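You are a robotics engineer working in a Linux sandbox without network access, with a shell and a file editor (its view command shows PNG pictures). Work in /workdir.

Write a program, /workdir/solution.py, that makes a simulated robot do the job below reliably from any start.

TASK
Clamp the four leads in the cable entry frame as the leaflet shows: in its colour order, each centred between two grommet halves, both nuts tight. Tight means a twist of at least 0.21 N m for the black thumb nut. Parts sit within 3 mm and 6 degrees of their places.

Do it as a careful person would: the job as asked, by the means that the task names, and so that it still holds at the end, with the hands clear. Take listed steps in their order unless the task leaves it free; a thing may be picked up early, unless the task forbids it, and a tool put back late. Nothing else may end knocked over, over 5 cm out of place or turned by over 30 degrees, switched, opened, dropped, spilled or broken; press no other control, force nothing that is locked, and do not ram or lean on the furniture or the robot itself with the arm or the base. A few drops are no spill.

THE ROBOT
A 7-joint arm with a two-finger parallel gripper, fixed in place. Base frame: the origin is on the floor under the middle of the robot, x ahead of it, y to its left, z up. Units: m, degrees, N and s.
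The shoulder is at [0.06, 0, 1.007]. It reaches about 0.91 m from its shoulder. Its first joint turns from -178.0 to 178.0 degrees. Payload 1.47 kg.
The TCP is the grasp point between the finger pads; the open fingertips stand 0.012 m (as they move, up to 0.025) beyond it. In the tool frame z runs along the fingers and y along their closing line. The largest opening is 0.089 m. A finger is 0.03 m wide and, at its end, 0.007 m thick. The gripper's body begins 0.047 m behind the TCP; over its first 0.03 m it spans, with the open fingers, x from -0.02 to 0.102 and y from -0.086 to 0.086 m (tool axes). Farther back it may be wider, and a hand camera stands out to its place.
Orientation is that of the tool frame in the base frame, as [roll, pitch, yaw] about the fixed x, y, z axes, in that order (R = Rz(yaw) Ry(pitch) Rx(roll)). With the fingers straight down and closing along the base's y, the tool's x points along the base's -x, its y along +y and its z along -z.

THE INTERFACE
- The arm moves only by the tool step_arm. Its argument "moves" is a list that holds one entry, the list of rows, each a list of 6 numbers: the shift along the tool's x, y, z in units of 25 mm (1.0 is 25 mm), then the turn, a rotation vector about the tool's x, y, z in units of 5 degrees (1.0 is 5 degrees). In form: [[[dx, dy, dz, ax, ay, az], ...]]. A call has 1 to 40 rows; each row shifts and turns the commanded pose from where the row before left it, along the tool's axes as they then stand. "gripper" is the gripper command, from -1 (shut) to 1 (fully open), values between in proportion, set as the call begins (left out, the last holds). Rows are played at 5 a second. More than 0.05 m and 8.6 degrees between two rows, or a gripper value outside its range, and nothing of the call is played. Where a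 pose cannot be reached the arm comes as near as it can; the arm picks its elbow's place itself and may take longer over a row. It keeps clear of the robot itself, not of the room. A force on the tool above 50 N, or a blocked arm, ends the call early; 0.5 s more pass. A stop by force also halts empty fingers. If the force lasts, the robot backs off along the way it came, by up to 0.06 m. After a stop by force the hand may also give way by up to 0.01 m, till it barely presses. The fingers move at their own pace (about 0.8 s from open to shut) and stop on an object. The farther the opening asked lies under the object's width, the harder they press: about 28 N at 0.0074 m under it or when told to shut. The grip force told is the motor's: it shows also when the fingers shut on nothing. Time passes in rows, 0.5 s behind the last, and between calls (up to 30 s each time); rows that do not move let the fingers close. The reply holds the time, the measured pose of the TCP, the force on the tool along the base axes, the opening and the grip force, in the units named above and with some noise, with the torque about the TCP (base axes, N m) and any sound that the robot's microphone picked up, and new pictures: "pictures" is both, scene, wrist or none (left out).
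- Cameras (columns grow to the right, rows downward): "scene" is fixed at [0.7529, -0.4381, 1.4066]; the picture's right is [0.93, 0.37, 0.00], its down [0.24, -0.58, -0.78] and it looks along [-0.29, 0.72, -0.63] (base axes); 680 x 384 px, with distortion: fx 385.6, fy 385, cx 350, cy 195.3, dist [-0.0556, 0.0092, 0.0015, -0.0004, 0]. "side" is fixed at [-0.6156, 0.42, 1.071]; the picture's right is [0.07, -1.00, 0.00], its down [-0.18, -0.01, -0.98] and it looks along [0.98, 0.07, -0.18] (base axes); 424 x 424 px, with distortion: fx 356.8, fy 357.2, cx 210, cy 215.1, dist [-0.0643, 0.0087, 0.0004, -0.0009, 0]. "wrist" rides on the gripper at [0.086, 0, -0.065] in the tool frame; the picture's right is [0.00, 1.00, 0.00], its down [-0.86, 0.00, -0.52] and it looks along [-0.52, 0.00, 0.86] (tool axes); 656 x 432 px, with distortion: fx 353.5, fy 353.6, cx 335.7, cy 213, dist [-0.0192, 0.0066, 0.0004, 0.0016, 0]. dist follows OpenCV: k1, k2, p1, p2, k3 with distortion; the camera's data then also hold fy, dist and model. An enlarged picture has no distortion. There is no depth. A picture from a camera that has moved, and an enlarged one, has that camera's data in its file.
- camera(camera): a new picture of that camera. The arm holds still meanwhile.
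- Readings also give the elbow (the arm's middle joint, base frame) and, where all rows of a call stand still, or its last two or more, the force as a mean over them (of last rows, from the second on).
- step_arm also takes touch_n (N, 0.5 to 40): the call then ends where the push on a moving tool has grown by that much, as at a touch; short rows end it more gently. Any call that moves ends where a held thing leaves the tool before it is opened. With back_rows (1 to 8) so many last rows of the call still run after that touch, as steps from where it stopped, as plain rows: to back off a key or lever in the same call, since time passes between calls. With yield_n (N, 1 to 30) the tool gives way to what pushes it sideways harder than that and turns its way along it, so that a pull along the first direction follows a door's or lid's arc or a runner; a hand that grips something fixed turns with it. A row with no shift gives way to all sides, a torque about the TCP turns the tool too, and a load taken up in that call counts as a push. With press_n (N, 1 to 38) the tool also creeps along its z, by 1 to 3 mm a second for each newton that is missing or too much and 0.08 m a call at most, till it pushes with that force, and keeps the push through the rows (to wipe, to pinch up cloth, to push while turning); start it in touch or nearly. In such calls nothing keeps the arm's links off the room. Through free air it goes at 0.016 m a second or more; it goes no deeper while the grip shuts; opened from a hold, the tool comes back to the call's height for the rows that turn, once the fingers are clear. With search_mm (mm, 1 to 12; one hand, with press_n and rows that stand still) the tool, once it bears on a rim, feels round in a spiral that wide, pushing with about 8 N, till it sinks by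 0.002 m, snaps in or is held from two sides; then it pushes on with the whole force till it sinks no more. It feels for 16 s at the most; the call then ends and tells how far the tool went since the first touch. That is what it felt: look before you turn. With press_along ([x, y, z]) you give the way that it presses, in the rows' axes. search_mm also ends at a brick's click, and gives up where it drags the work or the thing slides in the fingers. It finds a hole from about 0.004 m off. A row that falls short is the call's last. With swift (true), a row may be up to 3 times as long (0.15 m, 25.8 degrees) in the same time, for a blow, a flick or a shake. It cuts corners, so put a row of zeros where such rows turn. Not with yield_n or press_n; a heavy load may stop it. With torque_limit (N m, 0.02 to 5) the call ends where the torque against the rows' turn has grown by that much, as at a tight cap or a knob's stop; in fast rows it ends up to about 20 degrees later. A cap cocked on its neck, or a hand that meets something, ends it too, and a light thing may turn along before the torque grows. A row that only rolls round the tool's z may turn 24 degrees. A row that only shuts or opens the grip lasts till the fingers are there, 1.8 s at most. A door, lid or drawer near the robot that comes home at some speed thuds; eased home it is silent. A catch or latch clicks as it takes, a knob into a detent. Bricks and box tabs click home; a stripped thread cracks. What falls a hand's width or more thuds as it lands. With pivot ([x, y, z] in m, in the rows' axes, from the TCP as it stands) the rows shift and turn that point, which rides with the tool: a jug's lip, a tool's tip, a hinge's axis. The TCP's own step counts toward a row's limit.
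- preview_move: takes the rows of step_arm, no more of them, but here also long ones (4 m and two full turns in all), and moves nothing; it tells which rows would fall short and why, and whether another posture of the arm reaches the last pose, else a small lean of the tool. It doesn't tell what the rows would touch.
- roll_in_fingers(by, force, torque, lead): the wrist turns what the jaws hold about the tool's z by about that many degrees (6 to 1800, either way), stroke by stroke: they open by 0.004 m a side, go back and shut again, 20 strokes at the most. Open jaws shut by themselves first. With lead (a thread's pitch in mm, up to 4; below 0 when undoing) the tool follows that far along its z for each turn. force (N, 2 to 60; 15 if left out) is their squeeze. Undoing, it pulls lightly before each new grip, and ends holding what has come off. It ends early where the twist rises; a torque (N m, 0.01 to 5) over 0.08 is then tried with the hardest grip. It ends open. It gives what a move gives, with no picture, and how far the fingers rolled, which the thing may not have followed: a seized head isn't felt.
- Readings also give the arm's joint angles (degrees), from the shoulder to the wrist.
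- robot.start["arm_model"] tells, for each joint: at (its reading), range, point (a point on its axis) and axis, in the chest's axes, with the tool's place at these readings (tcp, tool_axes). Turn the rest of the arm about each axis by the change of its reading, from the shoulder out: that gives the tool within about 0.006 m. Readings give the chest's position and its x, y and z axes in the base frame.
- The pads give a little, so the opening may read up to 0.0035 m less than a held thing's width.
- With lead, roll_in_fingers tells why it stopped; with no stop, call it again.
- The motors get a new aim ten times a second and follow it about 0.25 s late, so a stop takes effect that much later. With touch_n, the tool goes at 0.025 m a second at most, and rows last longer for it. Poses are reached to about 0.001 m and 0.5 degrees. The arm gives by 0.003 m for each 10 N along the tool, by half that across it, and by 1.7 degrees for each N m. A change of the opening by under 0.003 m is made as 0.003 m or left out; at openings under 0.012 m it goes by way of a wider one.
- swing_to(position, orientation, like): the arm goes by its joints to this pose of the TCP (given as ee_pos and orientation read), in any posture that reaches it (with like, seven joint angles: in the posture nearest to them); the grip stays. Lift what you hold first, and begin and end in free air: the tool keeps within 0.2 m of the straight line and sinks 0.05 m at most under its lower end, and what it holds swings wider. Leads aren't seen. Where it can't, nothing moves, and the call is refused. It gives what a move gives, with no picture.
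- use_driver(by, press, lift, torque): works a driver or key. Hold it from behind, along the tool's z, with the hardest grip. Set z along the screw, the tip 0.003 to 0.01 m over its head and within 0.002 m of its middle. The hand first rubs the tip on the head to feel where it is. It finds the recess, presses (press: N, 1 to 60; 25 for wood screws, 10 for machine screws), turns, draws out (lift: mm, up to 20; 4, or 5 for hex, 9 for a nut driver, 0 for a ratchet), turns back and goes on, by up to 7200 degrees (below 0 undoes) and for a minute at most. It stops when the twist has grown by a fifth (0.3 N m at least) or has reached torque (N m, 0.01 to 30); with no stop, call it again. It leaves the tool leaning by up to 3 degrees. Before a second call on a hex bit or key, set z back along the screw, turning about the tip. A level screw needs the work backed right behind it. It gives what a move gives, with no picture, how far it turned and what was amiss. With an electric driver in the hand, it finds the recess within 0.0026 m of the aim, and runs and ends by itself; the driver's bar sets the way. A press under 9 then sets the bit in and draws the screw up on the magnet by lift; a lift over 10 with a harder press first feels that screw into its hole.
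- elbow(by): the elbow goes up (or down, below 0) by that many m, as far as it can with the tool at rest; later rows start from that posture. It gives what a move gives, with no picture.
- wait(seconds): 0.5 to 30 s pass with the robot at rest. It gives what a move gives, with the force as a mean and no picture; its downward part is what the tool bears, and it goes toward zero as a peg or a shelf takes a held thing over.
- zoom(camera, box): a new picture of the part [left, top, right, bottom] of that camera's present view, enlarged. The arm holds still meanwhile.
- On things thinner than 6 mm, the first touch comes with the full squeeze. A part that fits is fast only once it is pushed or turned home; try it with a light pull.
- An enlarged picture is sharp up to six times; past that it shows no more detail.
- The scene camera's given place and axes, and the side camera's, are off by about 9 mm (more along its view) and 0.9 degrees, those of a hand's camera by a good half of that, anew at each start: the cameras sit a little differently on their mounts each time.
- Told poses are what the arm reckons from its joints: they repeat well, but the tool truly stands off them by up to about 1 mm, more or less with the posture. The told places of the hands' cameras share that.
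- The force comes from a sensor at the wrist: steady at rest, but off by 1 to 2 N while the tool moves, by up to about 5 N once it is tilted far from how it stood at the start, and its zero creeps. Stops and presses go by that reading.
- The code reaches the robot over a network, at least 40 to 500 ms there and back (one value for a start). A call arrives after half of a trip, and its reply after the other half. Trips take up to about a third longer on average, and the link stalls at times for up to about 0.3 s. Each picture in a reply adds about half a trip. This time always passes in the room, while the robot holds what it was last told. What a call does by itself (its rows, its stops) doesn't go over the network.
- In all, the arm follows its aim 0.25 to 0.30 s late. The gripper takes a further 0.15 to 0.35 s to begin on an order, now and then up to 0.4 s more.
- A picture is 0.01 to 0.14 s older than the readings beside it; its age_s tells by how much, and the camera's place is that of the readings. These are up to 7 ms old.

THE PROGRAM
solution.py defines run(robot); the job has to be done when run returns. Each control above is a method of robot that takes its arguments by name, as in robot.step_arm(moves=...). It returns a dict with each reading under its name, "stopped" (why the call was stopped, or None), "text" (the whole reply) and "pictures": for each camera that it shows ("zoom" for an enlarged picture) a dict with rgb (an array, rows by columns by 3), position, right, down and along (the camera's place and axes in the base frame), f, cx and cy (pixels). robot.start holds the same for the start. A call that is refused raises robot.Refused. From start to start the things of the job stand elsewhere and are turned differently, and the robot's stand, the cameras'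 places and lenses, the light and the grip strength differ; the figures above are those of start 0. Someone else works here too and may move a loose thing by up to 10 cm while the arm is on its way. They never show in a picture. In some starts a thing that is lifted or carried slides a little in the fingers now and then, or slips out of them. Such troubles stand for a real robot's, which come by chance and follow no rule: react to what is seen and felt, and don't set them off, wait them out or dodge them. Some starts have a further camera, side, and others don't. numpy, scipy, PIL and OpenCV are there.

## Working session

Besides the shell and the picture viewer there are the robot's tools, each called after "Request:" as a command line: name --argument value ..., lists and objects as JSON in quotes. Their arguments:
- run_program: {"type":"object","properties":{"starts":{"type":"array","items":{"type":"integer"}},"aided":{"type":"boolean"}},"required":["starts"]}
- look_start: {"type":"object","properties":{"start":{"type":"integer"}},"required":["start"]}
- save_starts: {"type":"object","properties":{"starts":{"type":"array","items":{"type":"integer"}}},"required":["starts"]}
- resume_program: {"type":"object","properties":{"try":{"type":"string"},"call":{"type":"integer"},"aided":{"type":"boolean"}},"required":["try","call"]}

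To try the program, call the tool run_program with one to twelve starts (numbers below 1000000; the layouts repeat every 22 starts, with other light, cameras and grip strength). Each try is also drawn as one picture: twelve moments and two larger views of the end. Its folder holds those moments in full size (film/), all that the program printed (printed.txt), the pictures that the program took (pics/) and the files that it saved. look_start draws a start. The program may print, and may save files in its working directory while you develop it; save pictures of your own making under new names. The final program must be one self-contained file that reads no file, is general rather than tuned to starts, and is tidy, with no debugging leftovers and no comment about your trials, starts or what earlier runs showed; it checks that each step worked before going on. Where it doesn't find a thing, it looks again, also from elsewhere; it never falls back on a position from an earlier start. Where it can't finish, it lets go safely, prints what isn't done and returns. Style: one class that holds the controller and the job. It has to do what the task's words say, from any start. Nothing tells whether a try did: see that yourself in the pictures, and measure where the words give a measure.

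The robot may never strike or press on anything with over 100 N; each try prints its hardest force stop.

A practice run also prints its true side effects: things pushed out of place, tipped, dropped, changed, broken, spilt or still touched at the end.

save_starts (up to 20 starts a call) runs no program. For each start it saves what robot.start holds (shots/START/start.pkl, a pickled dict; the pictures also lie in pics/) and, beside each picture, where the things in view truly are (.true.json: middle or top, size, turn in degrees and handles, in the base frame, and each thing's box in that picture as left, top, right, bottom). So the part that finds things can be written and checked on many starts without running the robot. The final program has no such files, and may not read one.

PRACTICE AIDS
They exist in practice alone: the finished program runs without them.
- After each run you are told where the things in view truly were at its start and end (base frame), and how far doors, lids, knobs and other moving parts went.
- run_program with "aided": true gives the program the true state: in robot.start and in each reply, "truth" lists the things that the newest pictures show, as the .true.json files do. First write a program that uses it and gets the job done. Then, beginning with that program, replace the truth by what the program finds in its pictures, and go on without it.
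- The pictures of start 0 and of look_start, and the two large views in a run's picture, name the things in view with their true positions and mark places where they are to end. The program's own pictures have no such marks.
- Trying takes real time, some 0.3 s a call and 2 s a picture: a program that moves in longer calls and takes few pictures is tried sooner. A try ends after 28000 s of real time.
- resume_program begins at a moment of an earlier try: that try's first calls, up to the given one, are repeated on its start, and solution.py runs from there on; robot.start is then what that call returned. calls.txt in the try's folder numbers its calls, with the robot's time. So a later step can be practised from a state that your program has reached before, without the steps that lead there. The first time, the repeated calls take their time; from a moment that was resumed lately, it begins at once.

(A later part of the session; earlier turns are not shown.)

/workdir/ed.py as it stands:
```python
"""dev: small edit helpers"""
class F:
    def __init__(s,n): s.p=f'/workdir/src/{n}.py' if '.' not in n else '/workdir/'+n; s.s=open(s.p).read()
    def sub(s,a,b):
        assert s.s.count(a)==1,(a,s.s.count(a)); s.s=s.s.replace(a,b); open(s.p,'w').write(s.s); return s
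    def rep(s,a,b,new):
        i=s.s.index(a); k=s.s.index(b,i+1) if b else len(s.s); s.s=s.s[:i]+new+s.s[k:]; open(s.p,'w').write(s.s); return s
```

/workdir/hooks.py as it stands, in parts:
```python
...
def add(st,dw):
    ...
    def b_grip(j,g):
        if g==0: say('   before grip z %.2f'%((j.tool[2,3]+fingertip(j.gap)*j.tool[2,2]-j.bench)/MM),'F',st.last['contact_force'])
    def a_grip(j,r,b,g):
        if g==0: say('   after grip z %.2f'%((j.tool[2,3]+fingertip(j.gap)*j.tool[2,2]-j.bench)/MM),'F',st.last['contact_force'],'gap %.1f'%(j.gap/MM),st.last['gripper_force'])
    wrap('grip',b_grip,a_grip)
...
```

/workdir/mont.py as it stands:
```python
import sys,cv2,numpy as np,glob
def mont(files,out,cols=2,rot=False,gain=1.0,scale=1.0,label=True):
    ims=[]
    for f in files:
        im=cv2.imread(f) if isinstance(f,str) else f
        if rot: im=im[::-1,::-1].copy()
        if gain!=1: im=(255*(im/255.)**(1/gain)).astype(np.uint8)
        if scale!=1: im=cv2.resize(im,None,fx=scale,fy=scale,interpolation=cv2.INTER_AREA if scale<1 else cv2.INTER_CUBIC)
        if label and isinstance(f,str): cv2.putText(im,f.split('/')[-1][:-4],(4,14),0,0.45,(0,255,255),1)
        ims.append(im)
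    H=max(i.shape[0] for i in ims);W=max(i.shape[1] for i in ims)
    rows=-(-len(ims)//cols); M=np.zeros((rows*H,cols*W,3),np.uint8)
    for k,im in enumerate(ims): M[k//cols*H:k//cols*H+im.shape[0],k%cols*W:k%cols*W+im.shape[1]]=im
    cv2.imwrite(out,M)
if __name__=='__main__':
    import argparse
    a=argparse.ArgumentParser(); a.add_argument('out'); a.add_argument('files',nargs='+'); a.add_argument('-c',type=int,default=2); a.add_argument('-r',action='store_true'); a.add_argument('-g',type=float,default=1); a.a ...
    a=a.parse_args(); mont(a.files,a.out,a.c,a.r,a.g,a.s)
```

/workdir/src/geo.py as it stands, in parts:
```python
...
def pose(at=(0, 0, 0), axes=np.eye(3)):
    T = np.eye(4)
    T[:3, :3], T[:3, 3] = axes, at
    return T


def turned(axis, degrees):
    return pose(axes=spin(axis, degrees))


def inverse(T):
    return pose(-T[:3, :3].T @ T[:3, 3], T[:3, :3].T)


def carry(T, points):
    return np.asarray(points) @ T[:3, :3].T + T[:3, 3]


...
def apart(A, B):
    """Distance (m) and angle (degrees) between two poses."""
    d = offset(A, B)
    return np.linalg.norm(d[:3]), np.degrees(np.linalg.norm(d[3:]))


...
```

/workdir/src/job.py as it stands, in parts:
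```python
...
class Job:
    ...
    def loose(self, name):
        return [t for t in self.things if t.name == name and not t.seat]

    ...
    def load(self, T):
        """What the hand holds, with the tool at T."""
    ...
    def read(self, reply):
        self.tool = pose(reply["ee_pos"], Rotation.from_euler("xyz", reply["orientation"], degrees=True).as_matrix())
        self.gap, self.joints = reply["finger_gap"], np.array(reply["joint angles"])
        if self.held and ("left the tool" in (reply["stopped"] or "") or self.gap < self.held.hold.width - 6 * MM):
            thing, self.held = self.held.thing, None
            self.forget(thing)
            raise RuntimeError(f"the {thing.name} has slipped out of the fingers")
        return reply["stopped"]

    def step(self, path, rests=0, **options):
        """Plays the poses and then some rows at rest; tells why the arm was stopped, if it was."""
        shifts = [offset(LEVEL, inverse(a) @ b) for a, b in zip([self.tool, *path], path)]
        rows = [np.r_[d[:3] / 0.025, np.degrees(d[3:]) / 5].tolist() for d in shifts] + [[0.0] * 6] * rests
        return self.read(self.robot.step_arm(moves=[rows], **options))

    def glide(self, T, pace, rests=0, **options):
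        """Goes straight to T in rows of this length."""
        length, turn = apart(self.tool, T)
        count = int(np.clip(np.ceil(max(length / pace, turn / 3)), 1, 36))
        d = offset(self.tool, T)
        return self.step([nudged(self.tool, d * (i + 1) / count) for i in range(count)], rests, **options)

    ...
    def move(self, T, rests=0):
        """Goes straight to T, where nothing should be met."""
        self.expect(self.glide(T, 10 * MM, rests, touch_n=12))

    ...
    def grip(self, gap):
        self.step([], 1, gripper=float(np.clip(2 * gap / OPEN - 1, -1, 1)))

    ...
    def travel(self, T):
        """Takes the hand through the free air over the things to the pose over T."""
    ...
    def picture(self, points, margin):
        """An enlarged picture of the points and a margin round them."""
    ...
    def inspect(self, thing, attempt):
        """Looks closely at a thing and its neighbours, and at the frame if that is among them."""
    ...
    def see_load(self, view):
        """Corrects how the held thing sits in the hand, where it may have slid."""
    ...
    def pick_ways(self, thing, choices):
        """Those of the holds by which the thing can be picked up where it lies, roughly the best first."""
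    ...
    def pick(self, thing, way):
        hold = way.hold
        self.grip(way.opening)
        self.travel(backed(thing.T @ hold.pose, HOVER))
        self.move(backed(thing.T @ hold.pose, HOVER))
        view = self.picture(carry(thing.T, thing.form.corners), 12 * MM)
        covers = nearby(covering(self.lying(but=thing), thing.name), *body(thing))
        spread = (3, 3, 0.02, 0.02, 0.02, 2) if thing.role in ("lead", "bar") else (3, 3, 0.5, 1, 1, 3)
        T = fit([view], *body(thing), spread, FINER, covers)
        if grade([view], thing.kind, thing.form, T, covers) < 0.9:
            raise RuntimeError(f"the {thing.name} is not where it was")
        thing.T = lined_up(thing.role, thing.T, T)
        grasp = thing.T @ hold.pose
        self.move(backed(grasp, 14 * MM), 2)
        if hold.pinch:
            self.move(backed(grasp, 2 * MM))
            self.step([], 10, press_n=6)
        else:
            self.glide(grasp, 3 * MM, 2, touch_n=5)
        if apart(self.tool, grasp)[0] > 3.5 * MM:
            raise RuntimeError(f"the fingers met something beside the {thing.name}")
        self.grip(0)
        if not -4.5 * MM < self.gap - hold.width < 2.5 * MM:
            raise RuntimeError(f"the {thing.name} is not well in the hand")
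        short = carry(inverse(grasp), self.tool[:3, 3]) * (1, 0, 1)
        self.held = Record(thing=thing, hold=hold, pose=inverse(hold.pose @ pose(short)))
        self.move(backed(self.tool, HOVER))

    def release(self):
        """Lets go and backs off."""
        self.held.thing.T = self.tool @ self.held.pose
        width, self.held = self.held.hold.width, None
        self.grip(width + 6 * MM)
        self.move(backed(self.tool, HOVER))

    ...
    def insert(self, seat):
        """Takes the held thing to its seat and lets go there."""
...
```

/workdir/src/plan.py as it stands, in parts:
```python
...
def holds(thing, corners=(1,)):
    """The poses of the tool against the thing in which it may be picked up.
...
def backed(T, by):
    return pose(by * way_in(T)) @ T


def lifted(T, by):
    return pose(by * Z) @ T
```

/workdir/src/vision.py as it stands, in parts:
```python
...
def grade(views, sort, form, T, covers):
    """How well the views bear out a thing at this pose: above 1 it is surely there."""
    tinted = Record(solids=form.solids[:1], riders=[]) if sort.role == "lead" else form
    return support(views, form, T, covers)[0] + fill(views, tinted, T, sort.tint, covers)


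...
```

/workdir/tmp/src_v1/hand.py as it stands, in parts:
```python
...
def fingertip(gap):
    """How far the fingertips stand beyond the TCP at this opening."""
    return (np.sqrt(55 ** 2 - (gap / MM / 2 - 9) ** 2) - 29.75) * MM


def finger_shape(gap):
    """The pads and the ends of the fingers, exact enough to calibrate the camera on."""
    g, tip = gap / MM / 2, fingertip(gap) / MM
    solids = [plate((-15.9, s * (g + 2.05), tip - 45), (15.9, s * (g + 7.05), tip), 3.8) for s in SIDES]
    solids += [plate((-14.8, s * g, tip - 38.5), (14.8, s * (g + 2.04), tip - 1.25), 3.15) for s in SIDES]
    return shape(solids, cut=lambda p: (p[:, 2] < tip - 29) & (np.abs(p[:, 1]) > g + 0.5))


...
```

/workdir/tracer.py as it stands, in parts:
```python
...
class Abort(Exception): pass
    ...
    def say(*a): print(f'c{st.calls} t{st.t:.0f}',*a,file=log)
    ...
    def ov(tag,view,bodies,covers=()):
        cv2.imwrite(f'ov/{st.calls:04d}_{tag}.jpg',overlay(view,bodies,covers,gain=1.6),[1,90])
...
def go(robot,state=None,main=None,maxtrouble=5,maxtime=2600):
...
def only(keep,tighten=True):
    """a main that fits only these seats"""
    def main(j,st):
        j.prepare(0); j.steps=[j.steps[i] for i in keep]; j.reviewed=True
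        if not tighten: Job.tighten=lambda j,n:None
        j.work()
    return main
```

View /workdir/tmp/a.png

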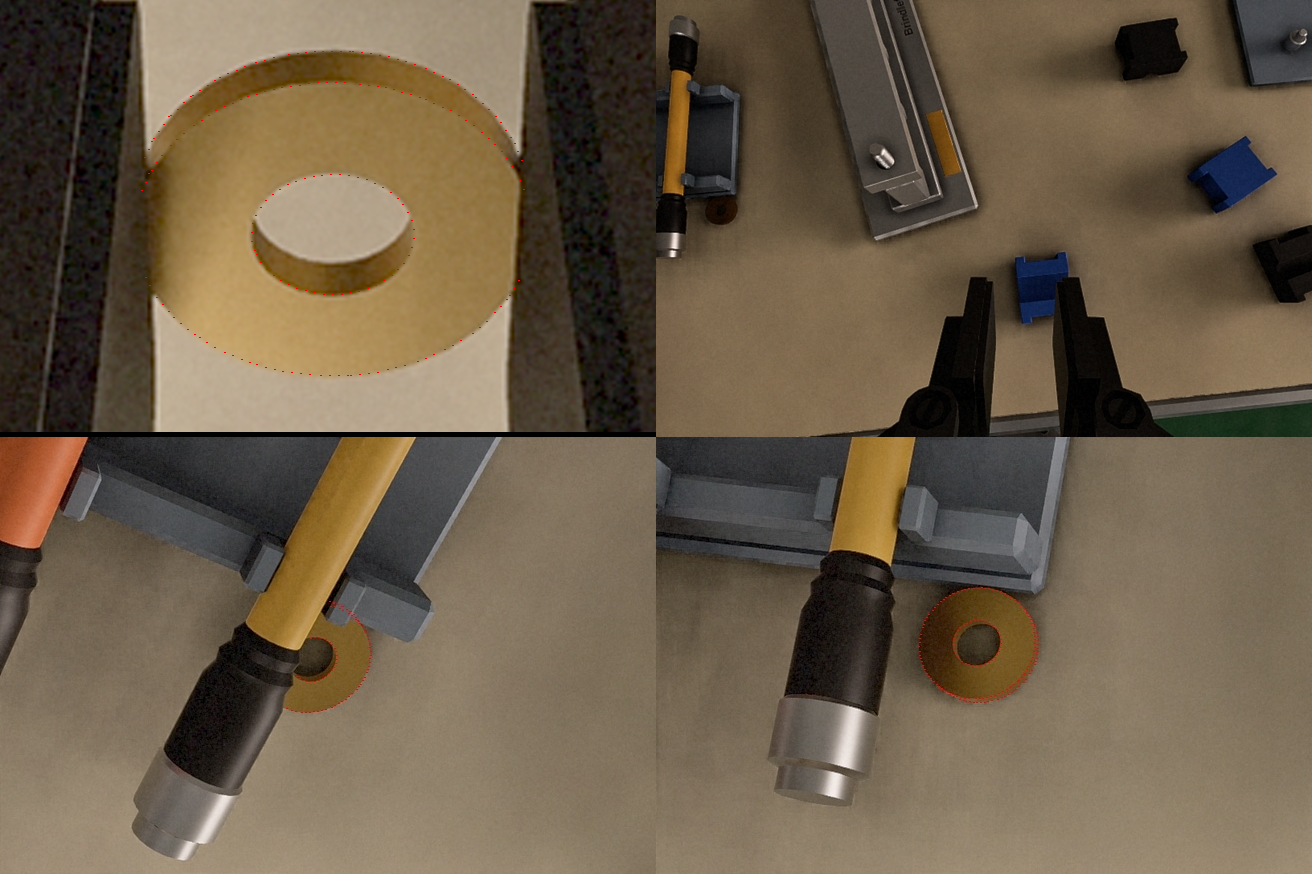

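```bash
cd /workdir && cat > solution.py <<'E'
import sys; sys.path.insert(0,'/workdir')
import tracer
from dw import *
def main(j,st):
    w=min(j.loose('washer'),key=lambda t:t.T[2,3])
    for trial in range(2):
        j.inspect(w,0)
        way=next(j.pick_ways(w,holds(w))); T0=w.T
        j.pick(w,way)
        def look():
            v=j.picture(carry(j.tool@j.held.pose,w.form.corners),8*MM); j.see_load(v); st.say('   pose',(j.held.pose[:3,3]/MM).round(2),'tip',round(fingertip(j.gap)/MM,2)); st.ov('held',v,j.load(v.tool)+[(finger_shape(j.gap),v.tool)])
        look(); base=j.tool
        for k in range(3):
            j.step([lifted(base,.02),lifted(base,.04),lifted(base,0.0)]*3,5); look()
        j.glide(lifted(base,-HOVER+2*MM),3*MM,touch_n=5); j.release(); w.T=T0
def run(robot):
    tracer.go(robot,'/workdir/runs/024_start6/state_45.pk',main=main,maxtrouble=1)
E
```

```text
(no output)
```

Request:
resume_program --try "024_start6" --call 45

```text
start 6: the program ran to its end; ended at 150 s after 50 calls; force stops 0; side effects: none; picture: runs/027_start6/film.png
truly, at the start (base frame, m): cable entry frame middle [0.327, 0.493, 0.782], turned 68.0 degrees; orange sample lead middle [0.131, 0.605, 0.765], turned -45.0 degrees; blue grommet half middle [0.236, 0.324, 0.749], turned 174.0 degrees; blue grommet half middle [0.588, 0.11, 0.749], turned -57.0 degrees; yellow sample lead middle [0.166, 0.569, 0.763], turned -45.0 degrees; black grommet half middle [0.42, 0.144, 0.749], turned -24.0 degrees; black grommet half middle [0.484, 0.021, 0.749], turned -77.0 degrees; green sample lead middle [0.058, 0.779, 0.751], turned -40.0 degrees; blue grommet half middle [0.68, 0.029, 0.749], turned -176.0 degrees; blue grommet half middle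 [0.441, 0.338, 0.749], turned -67.0 degrees; white sample lead middle [0.095, 0.64, 0.763], turned -45.0 degrees; black grommet half middle [0.569, -0.055, 0.749], turned 100.0 degrees; black grommet half middle [0.307, 0.221, 0.749], turned -71.0 degrees; clamp bar middle [0.537, 0.358, 0.756], turned -46.0 degrees; brass washer middle [0.507, 0.281, 0.756], turned -137.0 degrees; brass washer middle [0.548, 0.263, 0.747], turned -141.0 degrees
truly, at the end (base frame, m): cable entry frame middle [0.327, 0.493, 0.782], turned 68.0 degrees; orange sample lead middle [0.131, 0.605, 0.765], turned -45.0 degrees; blue grommet half middle [0.236, 0.324, 0.749], turned 174.0 degrees; blue grommet half middle [0.588, 0.11, 0.749], turned -57.0 degrees; yellow sample lead middle [0.166, 0.569, 0.763], turned -45.0 degrees; black grommet half middle [0.42, 0.144, 0.749], turned -24.0 degrees; black grommet half middle [0.484, 0.021, 0.749], turned -77.0 degrees; green sample lead middle [0.058, 0.779, 0.751], turned -40.0 degrees; blue grommet half middle [0.68, 0.029, 0.749], turned -176.0 degrees; blue grommet half middle [0.441, 0.338, 0.749], turned -67.0 degrees; white sample lead middle [0.095, 0.64, 0.763], turned -45.0 degrees; black grommet half middle [0.569, -0.055, 0.749], turned 100.0 degrees; black grommet half middle [0.307, 0.221, 0.749], turned -71.0 degrees; clamp bar middle [0.537, 0.358, 0.756], turned -46.0 degrees; brass washer middle [0.507, 0.281, 0.756], turned -137.0 degrees; brass washer middle [0.553, 0.244, 0.755], turned -64.0 degrees
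EXC RuntimeError('the washer has slipped out of the fingers')
fitted 0 tight 0 calls 95 t 150.4 real 97 cpu 6 troubles 0
```

```bash
cd /workdir; cat runs/027*/log.txt | cut -c1-150
```

```text
c51 t76 !refit failed 2 bar r60 a37 z16.6 t5 g0.00 d 0.00 0.00 0.00 0.00 0.00 0.00
c51 t76 refit 2 tray r58 a24 z-0.3 t0 g1.49 d -0.57 -1.33 0.12 -0.03 -0.07 -0.35
c51 t76 refit 2 washer r53 a32 z15.5 t1 g1.38 d 1.00 -0.11 1.36 8.89 -0.85 -0.10
c51 t76 refit 2 washer r55 a28 z7.0 t0 g1.39 d 0.36 -0.62 -0.63 0.29 -8.34 -0.02
c59 t93    before grip z 6.06 F [-2.8, -1.7, 7.2]
c60 t94    after grip z 6.11 F [-0.5, -0.4, 7.0] gap 19.5 26.3
c61 t96 picked d 0.16 -0.38 0.33 -0.39 -0.36 0.00 gap 19.5
c63 t97 load washer 0.01 -0.01 -0.07 -0.04 0.10 -0.31 s0.75 w0.74 gap 19.5
c63 t97    pose [-0.5  -0.01 23.98] tip 25.24
c66 t102 load washer -0.04 -0.00 0.04 0.02 -0.03 0.09 s0.75 w0.74 gap 19.5
c66 t102    pose [-0.54 -0.01 24.02] tip 25.24
c69 t107 load washer 0.06 0.00 -0.06 0.00 0.05 -0.08 s0.75 w0.75 gap 19.5
c69 t107    pose [-0.48 -0.01 23.95] tip 25.24
c72 t112 load washer -0.02 0.00 0.02 -0.03 -0.02 -0.10 s0.75 w0.74 gap 19.5
c72 t112    pose [-0.5  -0.01 23.98] tip 25.24
c73 t116 STOP step_arm stopped in row 10: touch
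c73 t116    at [-131.2 -291.6    7.8] F [-0.1  0.2  0.5] M [-12. -37.  20.]
c73 t116 release at [-131.2 -291.6    7.8] F [-0.1  0.2  0.5] M [-12. -37.  20.]
c82 t128 refit 2 tray r58 a24 z-0.8 t0 g1.55 d -0.03 -0.01 -0.54 0.05 -0.01 0.34
c82 t128 refit 2 washer r53 a32 z15.4 t1 g1.40 d -0.07 -0.05 -0.15 0.01 -0.00 -0.00
c82 t128 refit 2 washer r55 a28 z6.9 t0 g1.45 d 0.36 -1.05 -0.06 -0.08 0.06 0.00
c90 t143    before grip z 5.91 F [-1.4, -2.0, 6.5]
c91 t145    after grip z 6.42 F [-2.1, -0.3, 7.2] gap 20.8 25.9
c92 t147 picked d 0.20 -0.52 0.19 -0.38 -0.33 0.00 gap 20.8
c94 t148 load washer 0.72 -0.02 -0.19 0.08 0.45 0.29 s0.73 w0.72 gap 20.8
c94 t148    pose [-0.3  -0.02 24.37] tip 25.23
c95 t150 !STOP step_arm stopped in row 8: the held thing left the tool
```

```bash
cd /workdir && python3 - <<'E'
from dw import *
D='runs/027_start6/ov/'
mont([D+'0063_held.jpg',D+'0094_held.jpg'],'tmp/a.png')
E
grep -h "gap" runs/01[67]*/printed.txt | head -20; cat exp.py | head -60
```

```text
from dv import *
SH=np.array([0.06,0,0])
def down(yaw): return spin(Z,yaw)@np.diag([1.,-1,-1])
def tip(gap): return (-30.4+np.sqrt(55**2-(gap/MM/2-9)**2))*MM
def polar(T):
    p=T[:3,3]-SH; th=heading(p); L=spin(Z,-th)@T[:3,:3]
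    ax=np.cross(-Z,L[:,2]); tilt=unit(ax)*np.radians(angle(-Z,L[:,2]))
    return np.r_[th,np.hypot(p[0],p[1]),p[2],heading((Rotation.from_rotvec(-tilt).as_matrix()@L)[:,0]),tilt]
def unpolar(c):
    B=spin(Z,c[0]); return pose(SH+B@[c[1],0,c[2]],B@Rotation.from_rotvec(c[4:]).as_matrix()@down(c[3]))
class E:
    def __init__(s,robot): s.r=robot; s.take(robot.start); s.aim=s.T.copy()
    def take(s,o):
        s.o=o; s.T=pose(o['ee_pos'],Rotation.from_euler('xyz',o['orientation'],degrees=True).as_matrix()); s.gap=o['finger_gap']; s.F=np.array(o.get('mean force',o['contact_force'])); return o
    def show(s,tag='',ref=None):
        o=s.o; p=s.T[:3,3] if ref is None else carry(inverse(ref),s.T[:3,3])
        print(tag,'t',o['time_s'],'p',(p*1000).round(1),'F',s.F,'T',o['torque'],'gap',o['finger_gap'],o['gripper_force'],(o['stopped'] or '')[:30])
    def follow(s,path,hold=0,**k):
        rows=[];a=s.aim
        for T in path:
            d=inverse(a)@T; rows.append([float(v) for v in np.r_[d[:3,3]/0.025,Rotation.from_matrix(d[:3,:3]).as_rotvec(degrees=True)/5]]); a=T
        rows+=[[0.]*6]*hold
        for i in range(0,len(rows),40):
            s.take(s.r.step_arm(moves=[rows[i:i+40]],**k))
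            if s.o['stopped']: s.aim=pose(s.T[:3,3],a[:3,:3]); return
        s.aim=a
    def line(s,T,step=0.03,**k):
        d=offset(s.aim,T); n=int(max(1,np.ceil(np.linalg.norm(d[:3])/step),np.ceil(np.degrees(np.linalg.norm(d[3:]))/8)))
        s.follow([nudged(s.aim,d*(i+1)/n) for i in range(n)],**k)
    def arc(s,T,**k):
        a,b=polar(s.aim),polar(T); fine=[unpolar(a+(b-a)*t) for t in np.linspace(0,1,21)]
        m=np.max([apart(u,v) for u,v in zip(fine,fine[1:])],0)*20; n=int(np.ceil(max(m[0]/0.045,m[1]/8,1)))
        s.follow([unpolar(a+(b-a)*(i+1)/n) for i in range(n)],**k)
    def settle(s,T):
        s.line(T,hold=3)
        for i in range(3):
            d=offset(s.T,T)
            if np.linalg.norm(d[:2])<0.25*MM: break
            s.follow([nudged(s.aim,np.r_[d[:3]*.7,0,0,0])],hold=3)
    def grip(s,gap): s.follow([],hold=1,gripper=float(np.clip(gap/0.0445-1,-1,1)))
    def up(s,z=0.88,**k): T=s.aim.copy(); T[2,3]=z; s.line(T,**k)
    def zoom(s,box=(0,0,656,432)): return s.r.zoom(camera='wrist',box=list(box))
    def best(s,p,yaw):
        return min((pose(p,down(y)) for y in (yaw,yaw+180)),key=lambda T:abs(polar(T)[3]))
    def over(s,T,z=0.88): U=T.copy(); U[2,3]=z; s.up(max(z,0.88)); s.arc(U)
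    def pick(s,xy,yaw,tipz,w,op=0.012,T=None):
        T=s.best([*xy,tipz+tip(w)],yaw) if T is None else T
        s.over(T); s.grip(w+op); s.settle(pose([0,0,.03])@T); s.line(T,step=0.004,touch_n=4,hold=2); s.show('down'); s.grip(0); s.show('grip'); s.up(s.aim[2,3]+0.04,hold=3); s.show('lift'); s.zoom((170,130,500,400))
        return T
exec(open('/workdir/src/kin.py').read())
CAM=pose([0.086,0,-0.064],np.c_[[0,1,0],[-0.8558,0,-0.5173],[-0.5173,0,0.8558]])
def swing(e,T):
    if not hasattr(e,'chain'): e.chain=read_chain(e.r.start)
    q=posture(e.chain,T)
    if q is None: print('no ik'); return False
    e.take(e.r.swing_to(position=T[:3,3].tolist(),orientation=Rotation.from_matrix(T[:3,:3]).as_euler('xyz',degrees=True).tolist(),like=q.tolist())); e.aim=T.copy(); e.q=q
    return True
def viewpose(P,dist,R):
    return pose(np.array(P)-R@CAM[:3,2]*dist-R@CAM[:3,3],R)
```

View /workdir/tmp/a.png

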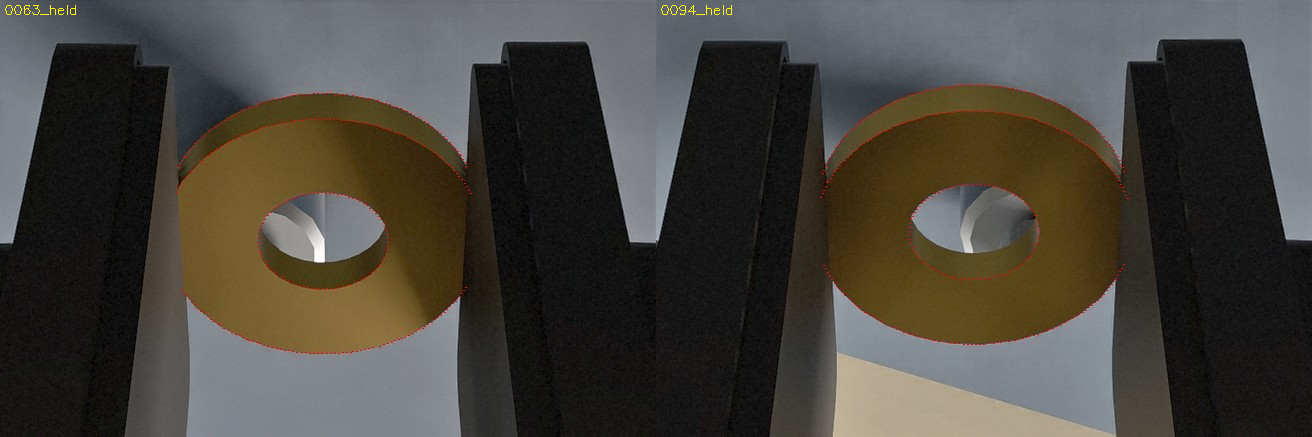

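```bash
cd /workdir && cat > solution.py <<'E'
import sys; sys.path.insert(0,'/workdir')
import tracer
from dw import *
def main(j,st):
    w=min(j.loose('washer'),key=lambda t:t.T[2,3])
    j.inspect(w,0)
    way=next(j.pick_ways(w,holds(w))); G=w.T@way.hold.pose
    j.grip(way.opening); j.travel(backed(G,HOVER)); j.move(backed(G,HOVER)); j.move(backed(G,3*MM),2)
    tip=lambda:'%.2f'%((j.tool[2,3]+fingertip(j.gap)*j.tool[2,2]-j.bench)/MM)
    for press,keep,op,cmd in [(6,0,33,0),(6,1,33,0),(12,0,33,0),(12,1,33,0),(20,0,33,0),(20,1,33,0),(6,0,26,0),(12,0,26,0),(20,0,26,0),(12,1,26,0),(3,0,26,0),(30,0,26,0)]*2:
        j.step([],8,press_n=press); a=tip(); F=st.last['contact_force'][2]
        j.step([],1,gripper=-1,**(dict(press_n=press) if keep else {}))
        b=tip(); g=j.gap; F2=st.last['contact_force'][2]
        j.move(backed(G,4*MM)); g2=j.gap
        v=j.picture(carry(w.T,w.form.corners),8*MM); T=fit([v],w.form,lifted(w.T,3*MM),(3,3,3,3,3,1),FINER); rel=carry(inverse(v.tool),T[:3,3])/MM
        st.say('X',press,keep,op,'tip',a,b,'F',F,F2,'gap %.1f %.1f'%(g/MM,g2/MM),'rel z %.2f'%rel[2])
        j.move(backed(G,1.5*MM)); j.grip(op*MM)
def run(robot):
    tracer.go(robot,'/workdir/runs/024_start6/state_45.pk',main=main,maxtrouble=1)
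E
```

```text
(no output)
```

Request:
resume_program --try "024_start6" --call 45

```text
start 6: the program ran to its end; ended at 104 s after 20 calls; force stops 1, the hardest at 64 N; side effects: ef washer1 is still touched; picture: runs/028_start6/film.png
truly, at the start (base frame, m): cable entry frame middle [0.327, 0.493, 0.782], turned 68.0 degrees; orange sample lead middle [0.131, 0.605, 0.765], turned -45.0 degrees; blue grommet half middle [0.236, 0.324, 0.749], turned 174.0 degrees; blue grommet half middle [0.588, 0.11, 0.749], turned -57.0 degrees; yellow sample lead middle [0.166, 0.569, 0.763], turned -45.0 degrees; black grommet half middle [0.42, 0.144, 0.749], turned -24.0 degrees; black grommet half middle [0.484, 0.021, 0.749], turned -77.0 degrees; green sample lead middle [0.058, 0.779, 0.751], turned -40.0 degrees; blue grommet half middle [0.68, 0.029, 0.749], turned -176.0 degrees; blue grommet half middle [0.441, 0.338, 0.749], turned -67.0 degrees; white sample lead middle [0.095, 0.64, 0.763], turned -45.0 degrees; black grommet half middle [0.569, -0.055, 0.749], turned 100.0 degrees; black grommet half middle [0.307, 0.221, 0.749], turned -71.0 degrees; clamp bar middle [0.537, 0.358, 0.756], turned -46.0 degrees; brass washer middle [0.507, 0.281, 0.756], turned -137.0 degrees; brass washer middle [0.548, 0.263, 0.747], turned -141.0 degrees
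truly, at the end (base frame, m): cable entry frame middle [0.327, 0.493, 0.782], turned 68.0 degrees; orange sample lead middle [0.131, 0.605, 0.765], turned -45.0 degrees; blue grommet half middle [0.236, 0.324, 0.749], turned 174.0 degrees; blue grommet half middle [0.588, 0.11, 0.749], turned -57.0 degrees; yellow sample lead middle [0.166, 0.569, 0.763], turned -45.0 degrees; black grommet half middle [0.42, 0.144, 0.749], turned -24.0 degrees; black grommet half middle [0.484, 0.021, 0.749], turned -77.0 degrees; blue grommet half middle [0.68, 0.029, 0.749], turned -176.0 degrees; blue grommet half middle [0.441, 0.338, 0.749], turned -67.0 degrees; white sample lead middle [0.095, 0.64, 0.763], turned -45.0 degrees; black grommet half middle [0.569, -0.055, 0.749], turned 100.0 degrees; black grommet half middle [0.307, 0.221, 0.749], turned -71.0 degrees; clamp bar middle [0.537, 0.358, 0.756], turned -46.0 degrees; brass washer middle [0.507, 0.281, 0.756], turned -137.0 degrees; brass washer middle [0.544, 0.266, 0.747], turned -128.0 degrees; black thumb nut middle [0.632, 0.222, 0.753], turned -18.0 degrees
ABORT
fitted 0 tight 0 calls 65 t 103.7 real 32 cpu 2 troubles 1
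```

```bash
cd /workdir; cat runs/028*/log.txt | cut -c1-150
```

```text
c51 t78 !refit failed 2 bar r60 a37 z16.6 t5 g0.00 d 0.00 0.00 0.00 0.00 0.00 0.00
c51 t78 refit 2 tray r58 a24 z-0.3 t0 g1.48 d -0.51 -1.57 0.13 -0.03 -0.09 -0.32
c51 t78 refit 2 washer r53 a32 z15.5 t1 g1.30 d 0.88 -0.23 1.31 8.85 -1.01 -0.08
c51 t78 refit 2 washer r55 a28 z7.0 t0 g1.35 d 0.25 -0.77 -0.61 0.15 -8.40 0.00
c57 t94 !STOP step_arm stopped in row 1: the force on the tool passed its limit at 64 N (the readings are from after the stop)
c60 t96 X 6 0 33 tip 6.01 8.45 F 5.1 1.6 gap 0.0 0.0 rel z 21.80
c65 t104 STOP step_arm stopped in row 1: touch
c65 t104 !TROUBLE move stopped in row 1: the force on the tool changed by as much as was asked
```

```bash
cd /workdir && cat > solution.py <<'E'
import sys; sys.path.insert(0,'/workdir')
import tracer
from dw import *
def main(j,st):
    w=min(j.loose('washer'),key=lambda t:t.T[2,3])
    j.inspect(w,0); home=w.T
    way=next(j.pick_ways(w,holds(w))); G=w.T@way.hold.pose; G0=G
    j.grip(way.opening); j.travel(backed(G,HOVER)); j.move(backed(G,HOVER))
    tip=lambda:'%.2f'%((j.tool[2,3]+fingertip(j.gap)*j.tool[2,2]-j.bench)/MM)
    for press,op,cmd in [(6,28,19.5),(12,28,19.5),(20,28,19.5),(6,28,18),(12,28,18),(20,28,18),(3,28,19.5),(12,28,15),(20,28,15),(20,28,0)]*2:
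        j.grip(op*MM); j.move(backed(G,12*MM))
        v=j.picture(carry(w.T,w.form.corners),14*MM); T=fit([v],w.form,w.T,(5,5,.02,.1,.1,1),(5,4,3,*FINER)); G=pose(T[:3,3]-home[:3,3])@G0; w.T=T
        j.move(backed(G,2*MM),2)
        j.step([],8,press_n=press); a=tip(); F=st.last['contact_force'][2]
        j.grip(cmd*MM)
        b=tip(); g=j.gap; F2=st.last['contact_force'][2]; gf=st.last['gripper_force']
        base=backed(G0,6*MM); j.move(backed(G,6*MM)); j.move(base); g2=j.gap
        def rel():
            v=j.picture(carry(lifted(home,5*MM),w.form.corners),8*MM); T=fit([v],w.form,lifted(home,5*MM),(3,3,3,3,3,1),FINER); return carry(inverse(v.tool),T[:3,3])[2]/MM
        r1=rel(); s=j.step([lifted(base,.02),lifted(base,0)]*8); r2=rel()
        st.say('X',press,op,cmd,'tip',a,b,'F',F,F2,'grip',gf,'gap %.1f %.1f %.1f'%(g/MM,g2/MM,j.gap/MM),'rel z %.2f %.2f'%(r1,r2),'DROP' if s else '')
        j.move(backed(G0,1.5*MM)); w.T=home; G=G0
def run(robot):
    tracer.go(robot,'/workdir/runs/024_start6/state_45.pk',main=main,maxtrouble=1)
E
```

```text
(no output)
```

Request:
resume_program --try "024_start6" --call 45

```text
start 6: the program ran to its end; ended at 98 s after 17 calls; force stops 0; side effects: ef washer1 is still touched; picture: runs/029_start6/film.png
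truly, at the start (base frame, m): cable entry frame middle [0.327, 0.493, 0.782], turned 68.0 degrees; orange sample lead middle [0.131, 0.605, 0.765], turned -45.0 degrees; blue grommet half middle [0.236, 0.324, 0.749], turned 174.0 degrees; blue grommet half middle [0.588, 0.11, 0.749], turned -57.0 degrees; yellow sample lead middle [0.166, 0.569, 0.763], turned -45.0 degrees; black grommet half middle [0.42, 0.144, 0.749], turned -24.0 degrees; black grommet half middle [0.484, 0.021, 0.749], turned -77.0 degrees; green sample lead middle [0.058, 0.779, 0.751], turned -40.0 degrees; blue grommet half middle [0.68, 0.029, 0.749], turned -176.0 degrees; blue grommet half middle [0.441, 0.338, 0.749], turned -67.0 degrees; white sample lead middle [0.095, 0.64, 0.763], turned -45.0 degrees; black grommet half middle [0.569, -0.055, 0.749], turned 100.0 degrees; black grommet half middle [0.307, 0.221, 0.749], turned -71.0 degrees; clamp bar middle [0.537, 0.358, 0.756], turned -46.0 degrees; brass washer middle [0.507, 0.281, 0.756], turned -137.0 degrees; brass washer middle [0.548, 0.263, 0.747], turned -141.0 degrees
truly, at the end (base frame, m): cable entry frame middle [0.327, 0.493, 0.782], turned 68.0 degrees; orange sample lead middle [0.131, 0.605, 0.765], turned -45.0 degrees; blue grommet half middle [0.236, 0.324, 0.749], turned 174.0 degrees; blue grommet half middle [0.588, 0.11, 0.749], turned -57.0 degrees; yellow sample lead middle [0.166, 0.569, 0.763], turned -45.0 degrees; black grommet half middle [0.42, 0.144, 0.749], turned -24.0 degrees; black grommet half middle [0.484, 0.021, 0.749], turned -77.0 degrees; blue grommet half middle [0.68, 0.029, 0.749], turned -176.0 degrees; blue grommet half middle [0.441, 0.338, 0.749], turned -67.0 degrees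; white sample lead middle [0.095, 0.64, 0.763], turned -45.0 degrees; black grommet half middle [0.569, -0.055, 0.749], turned 100.0 degrees; black grommet half middle [0.307, 0.221, 0.749], turned -71.0 degrees; clamp bar middle [0.537, 0.358, 0.756], turned -46.0 degrees; brass washer middle [0.507, 0.281, 0.756], turned -137.0 degrees; brass washer middle [0.547, 0.264, 0.748], turned -138.0 degrees; black thumb nut middle [0.632, 0.222, 0.753], turned -18.0 degrees
ABORT
fitted 0 tight 0 calls 62 t 98.0 real 25 cpu 2 troubles 1
```

```bash
cd /workdir; cat runs/029*/log.txt | cut -c1-150
```

```text
c51 t78 !refit failed 2 bar r60 a37 z16.6 t5 g0.00 d 0.00 0.00 0.00 0.00 0.00 0.00
c51 t78 refit 2 tray r58 a24 z-0.2 t0 g1.47 d -0.59 -1.66 0.19 -0.04 -0.07 -0.38
c51 t78 refit 2 washer r53 a32 z15.6 t1 g1.39 d 0.96 -0.39 1.38 8.88 -0.85 -0.10
c51 t78 refit 2 washer r55 a28 z7.1 t0 g1.41 d 0.35 -0.92 -0.49 0.18 -8.36 -0.00
c62 t98 !STOP step_arm stopped in row 1: the held thing left the tool
c62 t98 !TROUBLE move stopped in row 1: the held thing left the tool
```

```bash
cd /workdir && ls runs/026_start4/*.pk; cat > solution.py <<'E'
import sys; sys.path.insert(0,'/workdir')
import tracer
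from dw import *
def main(j,st):
    w=min(j.loose('washer'),key=lambda t:t.T[2,3])
    j.inspect(w,0); home=w.T
    way=next(j.pick_ways(w,holds(w))); G=w.T@way.hold.pose; G0=G
    j.grip(way.opening); j.travel(backed(G,HOVER)); j.move(backed(G,HOVER))
    tip=lambda:'%.2f'%((j.tool[2,3]+fingertip(j.gap)*j.tool[2,2]-j.bench)/MM)
    def go(T,r=0):
        for i in range(3):
            if not j.glide(T,5*MM,r): break
    for press,op,cmd in [(6,28,19.5),(12,28,19.5),(20,28,19.5),(6,28,18),(12,28,18),(20,28,18),(3,28,19.5),(12,28,15),(20,28,15),(20,28,0)]*2:
        j.grip(op*MM); go(backed(G,12*MM))
        v=j.picture(carry(w.T,w.form.corners),14*MM); T=fit([v],w.form,w.T,(5,5,.02,.1,.1,1),(5,4,3,*FINER)); G=pose(T[:3,3]-home[:3,3])@G0; w.T=T
        if grade([v],w.kind,w.form,T,[])<1: st.say('lost'); return
        go(backed(G,2*MM),2)
        j.step([],8,press_n=press); a=tip(); F=st.last['contact_force'][2]
        j.grip(cmd*MM)
        b=tip(); g=j.gap; F2=st.last['contact_force'][2]; gf=st.last['gripper_force']
        def rel(h):
            U=lifted(home,h*MM); v=j.picture(carry(U,w.form.corners),8*MM); T=fit([v],w.form,U,(3,3,3,3,3,1),FINER); st.ov('held',v,[(w.form,T)]); return carry(inverse(v.tool),T[:3,3])[2]/MM
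        r0=rel(0)
        base=backed(G0,6*MM); go(backed(G,6*MM)); go(base); g2=j.gap
        r1=rel(5); s=j.step([lifted(base,.02),lifted(base,0)]*8); r2=rel(5)
        st.say('X',press,op,cmd,'tip',a,b,'F',F,F2,'grip',gf,'gap %.1f %.1f %.1f'%(g/MM,g2/MM,j.gap/MM),'rel z %.2f %.2f %.2f'%(r0,r1,r2),'DROP' if s else '')
        go(backed(G0,1.5*MM)); w.T=home; G=G0
def run(robot):
    tracer.go(robot,'/workdir/runs/026_start4/state_55.pk',main=main,maxtrouble=1)
E
```

```text
runs/026_start4/meta.pk
runs/026_start4/state_109.pk
runs/026_start4/state_129.pk
runs/026_start4/state_169.pk
runs/026_start4/state_182.pk
runs/026_start4/state_55.pk
runs/026_start4/state_87.pk
```

Request:
resume_program --try "026_start4" --call 55

```text
start 4: the program ran to its end; ended at 225 s after 117 calls; force stops 0; side effects: none; picture: runs/030_start4/film.png
truly, at the start (base frame, m): 
truly, at the end (base frame, m): 
fitted 0 tight 0 calls 172 t 224.5 real 209 cpu 6 troubles 0
```

```bash
cd /workdir; cat runs/030*/log.txt | cut -c1-150
```

```text
c61 t82 refit 2 tray r74 a16 z-0.2 t0 g1.55 d -0.42 -0.66 0.31 -0.06 -0.06 -0.30
c61 t82 refit 2 washer r69 a22 z6.9 t0 g1.56 d -0.22 -0.18 0.24 2.79 -4.91 -0.01
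c80 t110 X 6 28 19.5 tip 6.31 5.97 F 6.2 6.0 grip 2.5 gap 19.1 19.1 19.1 rel z 24.59 23.96 23.90 
c91 t124 !STOP step_arm stopped in row 2: the held thing left the tool
c98 t132 X 12 28 19.5 tip 6.03 6.17 F 12.2 11.3 grip 0.6 gap 19.1 19.1 19.1 rel z 21.61 23.98 23.99 
c110 t148 !STOP step_arm stopped in row 1: the held thing left the tool
c116 t155 X 20 28 19.5 tip 5.40 7.01 F 17.0 19.7 grip 2.0 gap 22.1 19.5 19.5 rel z 16.16 27.48 26.12 
c133 t177 X 6 28 18 tip 6.18 6.27 F 5.3 6.6 grip 17.6 gap 19.1 19.1 19.1 rel z 24.78 23.99 23.95 
c150 t199 X 12 28 18 tip 6.10 6.17 F 11.9 10.4 grip 17.5 gap 19.1 19.1 19.1 rel z 21.96 22.35 23.62 
c165 t219 !STOP step_arm stopped in row 16: the held thing left the tool
c167 t220 X 20 28 18 tip 5.83 6.07 F 20.3 17.8 grip 18.9 gap 19.5 19.5 17.5 rel z 21.43 18.15 17.73 DROP
c172 t224 lost
```

```bash
cd /workdir && cat > solution.py <<'E'
import sys; sys.path.insert(0,'/workdir')
import tracer
from dw import *
def main(j,st):
    w=min(j.loose('washer'),key=lambda t:t.T[2,3])
    j.inspect(w,0); home=w.T
    way=next(j.pick_ways(w,holds(w))); G=w.T@way.hold.pose; G0=G
    j.grip(way.opening); j.travel(backed(G,HOVER)); j.move(backed(G,HOVER))
    tip=lambda:'%.2f'%((j.tool[2,3]+fingertip(j.gap)*j.tool[2,2]-j.bench)/MM)
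    def go(T,r=0):
        for i in range(3):
            if not j.glide(T,5*MM,r): break
    go(backed(G,12*MM))
    v=j.picture(carry(w.T,w.form.corners),14*MM); T=fit([v],w.form,w.T,(5,5,.02,.1,.1,1),(5,4,3,*FINER)); G=pose(T[:3,3]-home[:3,3])@G0; w.T=T
    for cmd in (18,16):
      for yaw in (0,10,-5,15,-10,12,-12,0,-15,5,-3,2):
        go(backed(G,2*MM)@turned(Z,yaw),1)
        j.step([],5,press_n=5); a=tip(); F=st.last['contact_force'][2]
        j.grip(cmd*MM); b=tip(); g=j.gap; F2=st.last['contact_force'][2]; gf=st.last['gripper_force']
        j.step([],3)
        st.say('X',yaw,cmd,'tip',a,b,'F',F,F2,'grip',gf,'gap %.1f %.1f'%(g/MM,j.gap/MM))
        j.grip(27*MM)
def run(robot):
    tracer.go(robot,'/workdir/runs/026_start4/state_55.pk',main=main,maxtrouble=1)
E
```

```text
(no output)
```

Request:
resume_program --try "026_start4" --call 55

```text
start 4: the program ran to its end; ended at 292 s after 132 calls; force stops 2, the hardest at 50 N; side effects: none; picture: runs/031_start4/film.png
truly, at the start (base frame, m): 
truly, at the end (base frame, m): 
fitted 0 tight 0 calls 187 t 291.4 real 216 cpu 3 troubles 0
```

```bash
cd /workdir; cat runs/031*/log.txt | cut -c1-150
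```

```text
c61 t82 refit 2 tray r74 a16 z-0.2 t0 g1.55 d -0.39 -0.41 0.28 -0.01 -0.06 -0.37
c61 t82 refit 2 washer r69 a22 z6.9 t0 g1.56 d -0.17 0.11 0.17 2.87 -4.88 -0.02
c71 t100 X 0 18 tip 6.10 6.08 F 5.9 5.6 grip 17.9 gap 20.1 20.1
c76 t108 X 10 18 tip 7.26 8.27 F 5.6 7.1 grip 0.4 gap 18.5 18.5
c81 t116 X -5 18 tip 7.98 8.17 F 5.4 6.5 grip 1.0 gap 18.2 18.2
c86 t124 X 15 18 tip 6.04 6.18 F 5.3 5.3 grip 17.3 gap 20.1 20.1
c91 t133 X -10 18 tip 7.86 8.37 F 4.4 5.7 grip 0.1 gap 18.5 18.5
c96 t141 X 12 18 tip 8.48 8.47 F 4.8 5.2 grip 0.9 gap 18.2 18.2
c101 t150 X -12 18 tip 6.14 5.77 F 5.7 6.2 grip 18.2 gap 19.1 19.1
c106 t159 X 0 18 tip 6.04 6.28 F 4.5 4.9 grip 17.8 gap 20.1 20.1
c111 t168 !STOP step_arm stopped in row 1: the held thing left the tool
c111 t168 X -15 18 tip 6.14 6.29 F 5.0 5.8 grip 1.1 gap 20.8 18.5
c116 t176 !STOP step_arm stopped in row 3: the held thing left the tool
c116 t176 X 5 18 tip 5.96 6.09 F 5.8 5.6 grip 17.3 gap 20.8 17.5
c121 t184 X -3 18 tip 6.23 6.28 F 5.3 6.8 grip 17.2 gap 20.5 17.5
c126 t190 !STOP step_arm stopped in row 1: the force on the tool passed its limit at 50 N (the readings are from after the stop)
c126 t190 X 2 18 tip 6.06 6.29 F 5.8 5.5 grip 16.9 gap 20.8 19.5
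c131 t197 X 0 16 tip 8.43 8.38 F 4.9 4.1 grip 1.0 gap 15.8 15.8
c135 t204 !STOP step_arm stopped in row 1: the held thing left the tool
c136 t206 X 10 16 tip 6.24 8.58 F 4.4 1.5 grip 0.1 gap 15.8 16.5
c141 t213 X -5 16 tip 6.06 6.17 F 4.9 6.2 grip 18.2 gap 19.1 19.1
c145 t221 !STOP step_arm stopped in row 1: the force on the tool passed its limit at 50 N (the readings are from after the stop)
c146 t222 X 15 16 tip 6.14 8.38 F 5.2 1.1 grip 0.1 gap 15.8 15.8
c151 t230 X -10 16 tip 6.06 6.27 F 5.5 4.7 grip 18.3 gap 19.1 19.1
c155 t239 !STOP step_arm stopped in row 1: the held thing left the tool
c156 t240 X 12 16 tip 6.14 8.68 F 4.6 1.1 grip 0.1 gap 15.5 15.5
c161 t249 X -12 16 tip 6.04 6.17 F 5.1 4.5 grip 18.3 gap 19.1 19.1
c166 t256 !STOP step_arm stopped in row 1: the held thing left the tool
c166 t256 X 0 16 tip 6.14 6.37 F 5.0 8.9 grip 16.1 gap 18.8 15.8
c171 t264 X -15 16 tip 6.16 6.27 F 4.7 5.1 grip 18.5 gap 19.5 19.5
c176 t273 X 5 16 tip 5.94 6.09 F 5.0 5.1 grip 18.4 gap 20.8 20.8
c181 t282 X -3 16 tip 6.78 7.98 F 4.6 6.3 grip 0.1 gap 15.8 15.8
c186 t290 !STOP step_arm stopped in row 3: the held thing left the tool
c186 t290 X 2 16 tip 6.24 6.29 F 4.6 5.6 grip 17.0 gap 20.8 15.5
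```

```bash
cd /workdir
python3 - <<'E'
from ed import F
j=F('job')
j.rep("        self.gap, self.joints =","            thing, self.held = self.held.thing, None",'''        self.gap, self.squeeze = reply["finger_gap"], reply["gripper_force"]
        self.joints = np.array(reply["joint angles"])
        if self.held and ("left the tool" in (reply["stopped"] or "") or self.gap < self.held.hold.width - 6 * MM):
''')
j.rep("        if hold.pinch:\n","        short = carry(",'''        if hold.pinch:
            self.pinch(grasp, thing.T[:3, 3], way.opening)
        else:
            self.glide(grasp, 3 * MM, 2, touch_n=5)
            if apart(self.tool, grasp)[0] > 3.5 * MM:
                raise RuntimeError(f"the fingers met something beside the {thing.name}")
            self.grip(0)
        if not -4.5 * MM < self.gap - hold.width < 2.5 * MM:
            raise RuntimeError(f"the {thing.name} is not well in the hand")
''')
j.sub("    def release(self):",'''    def pinch(self, grasp, middle, opening):
        """Takes a washer that lies flat with the very ends of the pads, turning it till they meet no high spot."""
        for turn in (22, -11, 22, 15, -22, 11, -15):
            self.move(backed(grasp, 2.5 * MM))
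            self.step([], 6, press_n=5)
            if apart(self.tool, grasp)[0] > 2.2 * MM:
                break
            self.grip(20.3 * MM)
            if self.squeeze < 5:
                self.grip(24 * MM)
                self.grip(18.3 * MM)
                if self.gap < 19.7 * MM and self.squeeze > 5:
                    return
            self.move(lifted(pose(middle) @ turned(Z, turn) @ pose(-middle) @ self.tool, 2.5 * MM))
            self.grip(opening)
        raise RuntimeError("the washer cannot be pinched")

    def release(self):''')
h=F('hooks.py')
h.sub("        if g==0: say('   before grip","        if 0: say('   before grip").sub("        if g==0: say('   after grip","        if .018<g<.0204 and not g==.02: say('   after grip")
E
cat > solution.py <<'E'
import sys; sys.path.insert(0,'/workdir')
import tracer
def run(robot):
    tracer.go(robot,'/workdir/runs/026_start4/state_87.pk',maxtrouble=4)
E
python3 - <<'E'
import pickle,numpy as np
for s in range(22):
    th=pickle.load(open(f'/workdir/tmp/things{s}.pk','rb')); z0=[T for n,i,T in th if n=='frame'][0][2,3]
    print(s,*['%s %s'%(n,' '.join('%.0f/%.0f'%((T[2,3]-z0)*1e3,np.degrees(np.arccos(min(1,T[2,2])))) for m,i,T in th if m==n)) for n in('washer','nut','bar')],'lead',*['%.0f'%((T[2,3]-z0)*1e3) for m,i,T in th if 'lead' in m],'up',[int(sum(T[2,2]>0 for m,i,T in th if m==n)) for n in('blue half','black half')],sep=' | ')
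E
```

```text
0 | washer 14/2 14/2 | nut 13/2 7/2 | bar 25/17 | lead | 11 | 23 | 20 | 21 | up | [2, 2]
1 | washer 15/2 5/4 | nut 12/4 12/2 | bar 16/5 | lead | 20 | 23 | 8 | 21 | up | [2, 2]
2 | washer 6/5 10/24 | nut 13/2 12/7 | bar 16/12 | lead | 24 | 24 | 21 | 21 | up | [2, 2]
3 | washer 7/1 16/6 | nut 14/3 7/2 | bar 11/2 | lead | 24 | 22 | 25 | 6 | up | [2, 2]
4 | washer 7/6 15/5 | nut 14/3 14/1 | bar 7/1 | lead | 24 | 24 | 22 | 22 | up | [2, 2]
5 | washer 15/3 11/33 | nut 14/2 7/2 | bar 12/5 | lead | 21 | 21 | 24 | 24 | up | [2, 2]
6 | washer 6/7 13/3 | nut 14/3 14/2 | bar 15/5 | lead | 8 | 23 | 22 | 21 | up | [2, 2]
7 | washer 14/2 6/5 | nut 13/3 13/3 | bar 6/0 | lead | 23 | 24 | 21 | 21 | up | [2, 2]
8 | washer 6/6 15/5 | nut 13/3 13/2 | bar 15/5 | lead | 24 | 21 | 24 | 6 | up | [2, 2]
9 | washer 7/3 16/4 | nut 8/6 14/2 | bar 6/0 | lead | 24 | 25 | 23 | 7 | up | [2, 2]
10 | washer 15/3 11/32 | nut 14/4 7/7 | bar 21/3 | lead | 9 | 24 | 22 | 6 | up | [2, 2]
11 | washer 15/2 11/31 | nut 12/7 12/3 | bar 21/7 | lead | 24 | 22 | 24 | 22 | up | [2, 2]
12 | washer 7/2 16/3 | nut 6/3 14/6 | bar 11/2 | lead | 24 | 22 | 10 | 22 | up | [2, 2]
13 | washer 7/4 16/4 | nut 5/16 13/2 | bar 6/4 | lead | 24 | 24 | 22 | 6 | up | [2, 2]
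14 | washer 7/6 15/4 | nut 4/10 12/4 | bar 15/7 | lead | 10 | 24 | 22 | 22 | up | [2, 2]
15 | washer 6/12 9/26 | nut 11/1 10/3 | bar 16/7 | lead | 23 | 20 | 21 | 8 | up | [2, 2]
16 | washer 15/3 7/5 | nut 8/3 13/2 | bar 5/5 | lead | 9 | 24 | 22 | 7 | up | [2, 2]
17 | washer 7/6 16/3 | nut 14/3 14/3 | bar 6/1 | lead | 22 | 9 | 24 | 21 | up | [2, 2]
18 | washer 5/5 15/3 | nut 13/0 | bar 8/14 | lead | 9 | 22 | 19 | 6 | up | [2, 2]
19 | washer 10/29 15/6 | nut 13/6 13/3 | bar 6/2 | lead | 24 | 8 | 21 | 22 | up | [2, 2]
20 | washer 7/6 16/4 | nut 13/3 6/9 | bar 14/7 | lead | 21 | 24 | 11 | 21 | up | [2, 2]
21 | washer 15/3 6/7 | nut 13/4 12/2 | bar 18/6 | lead | 9 | 23 | 20 | 21 | up | [2, 2]
```

Request:
resume_program --try "026_start4" --call 87

```text
start 4: the program ran to its end; ended at 987 s after 348 calls; force stops 0; side effects: none; picture: runs/032_start4/film.png
truly, at the start (base frame, m): 
truly, at the end (base frame, m): 
Done.
fitted 5 tight 3 calls 435 t 986.9 real 1008 cpu 39 troubles 3
```

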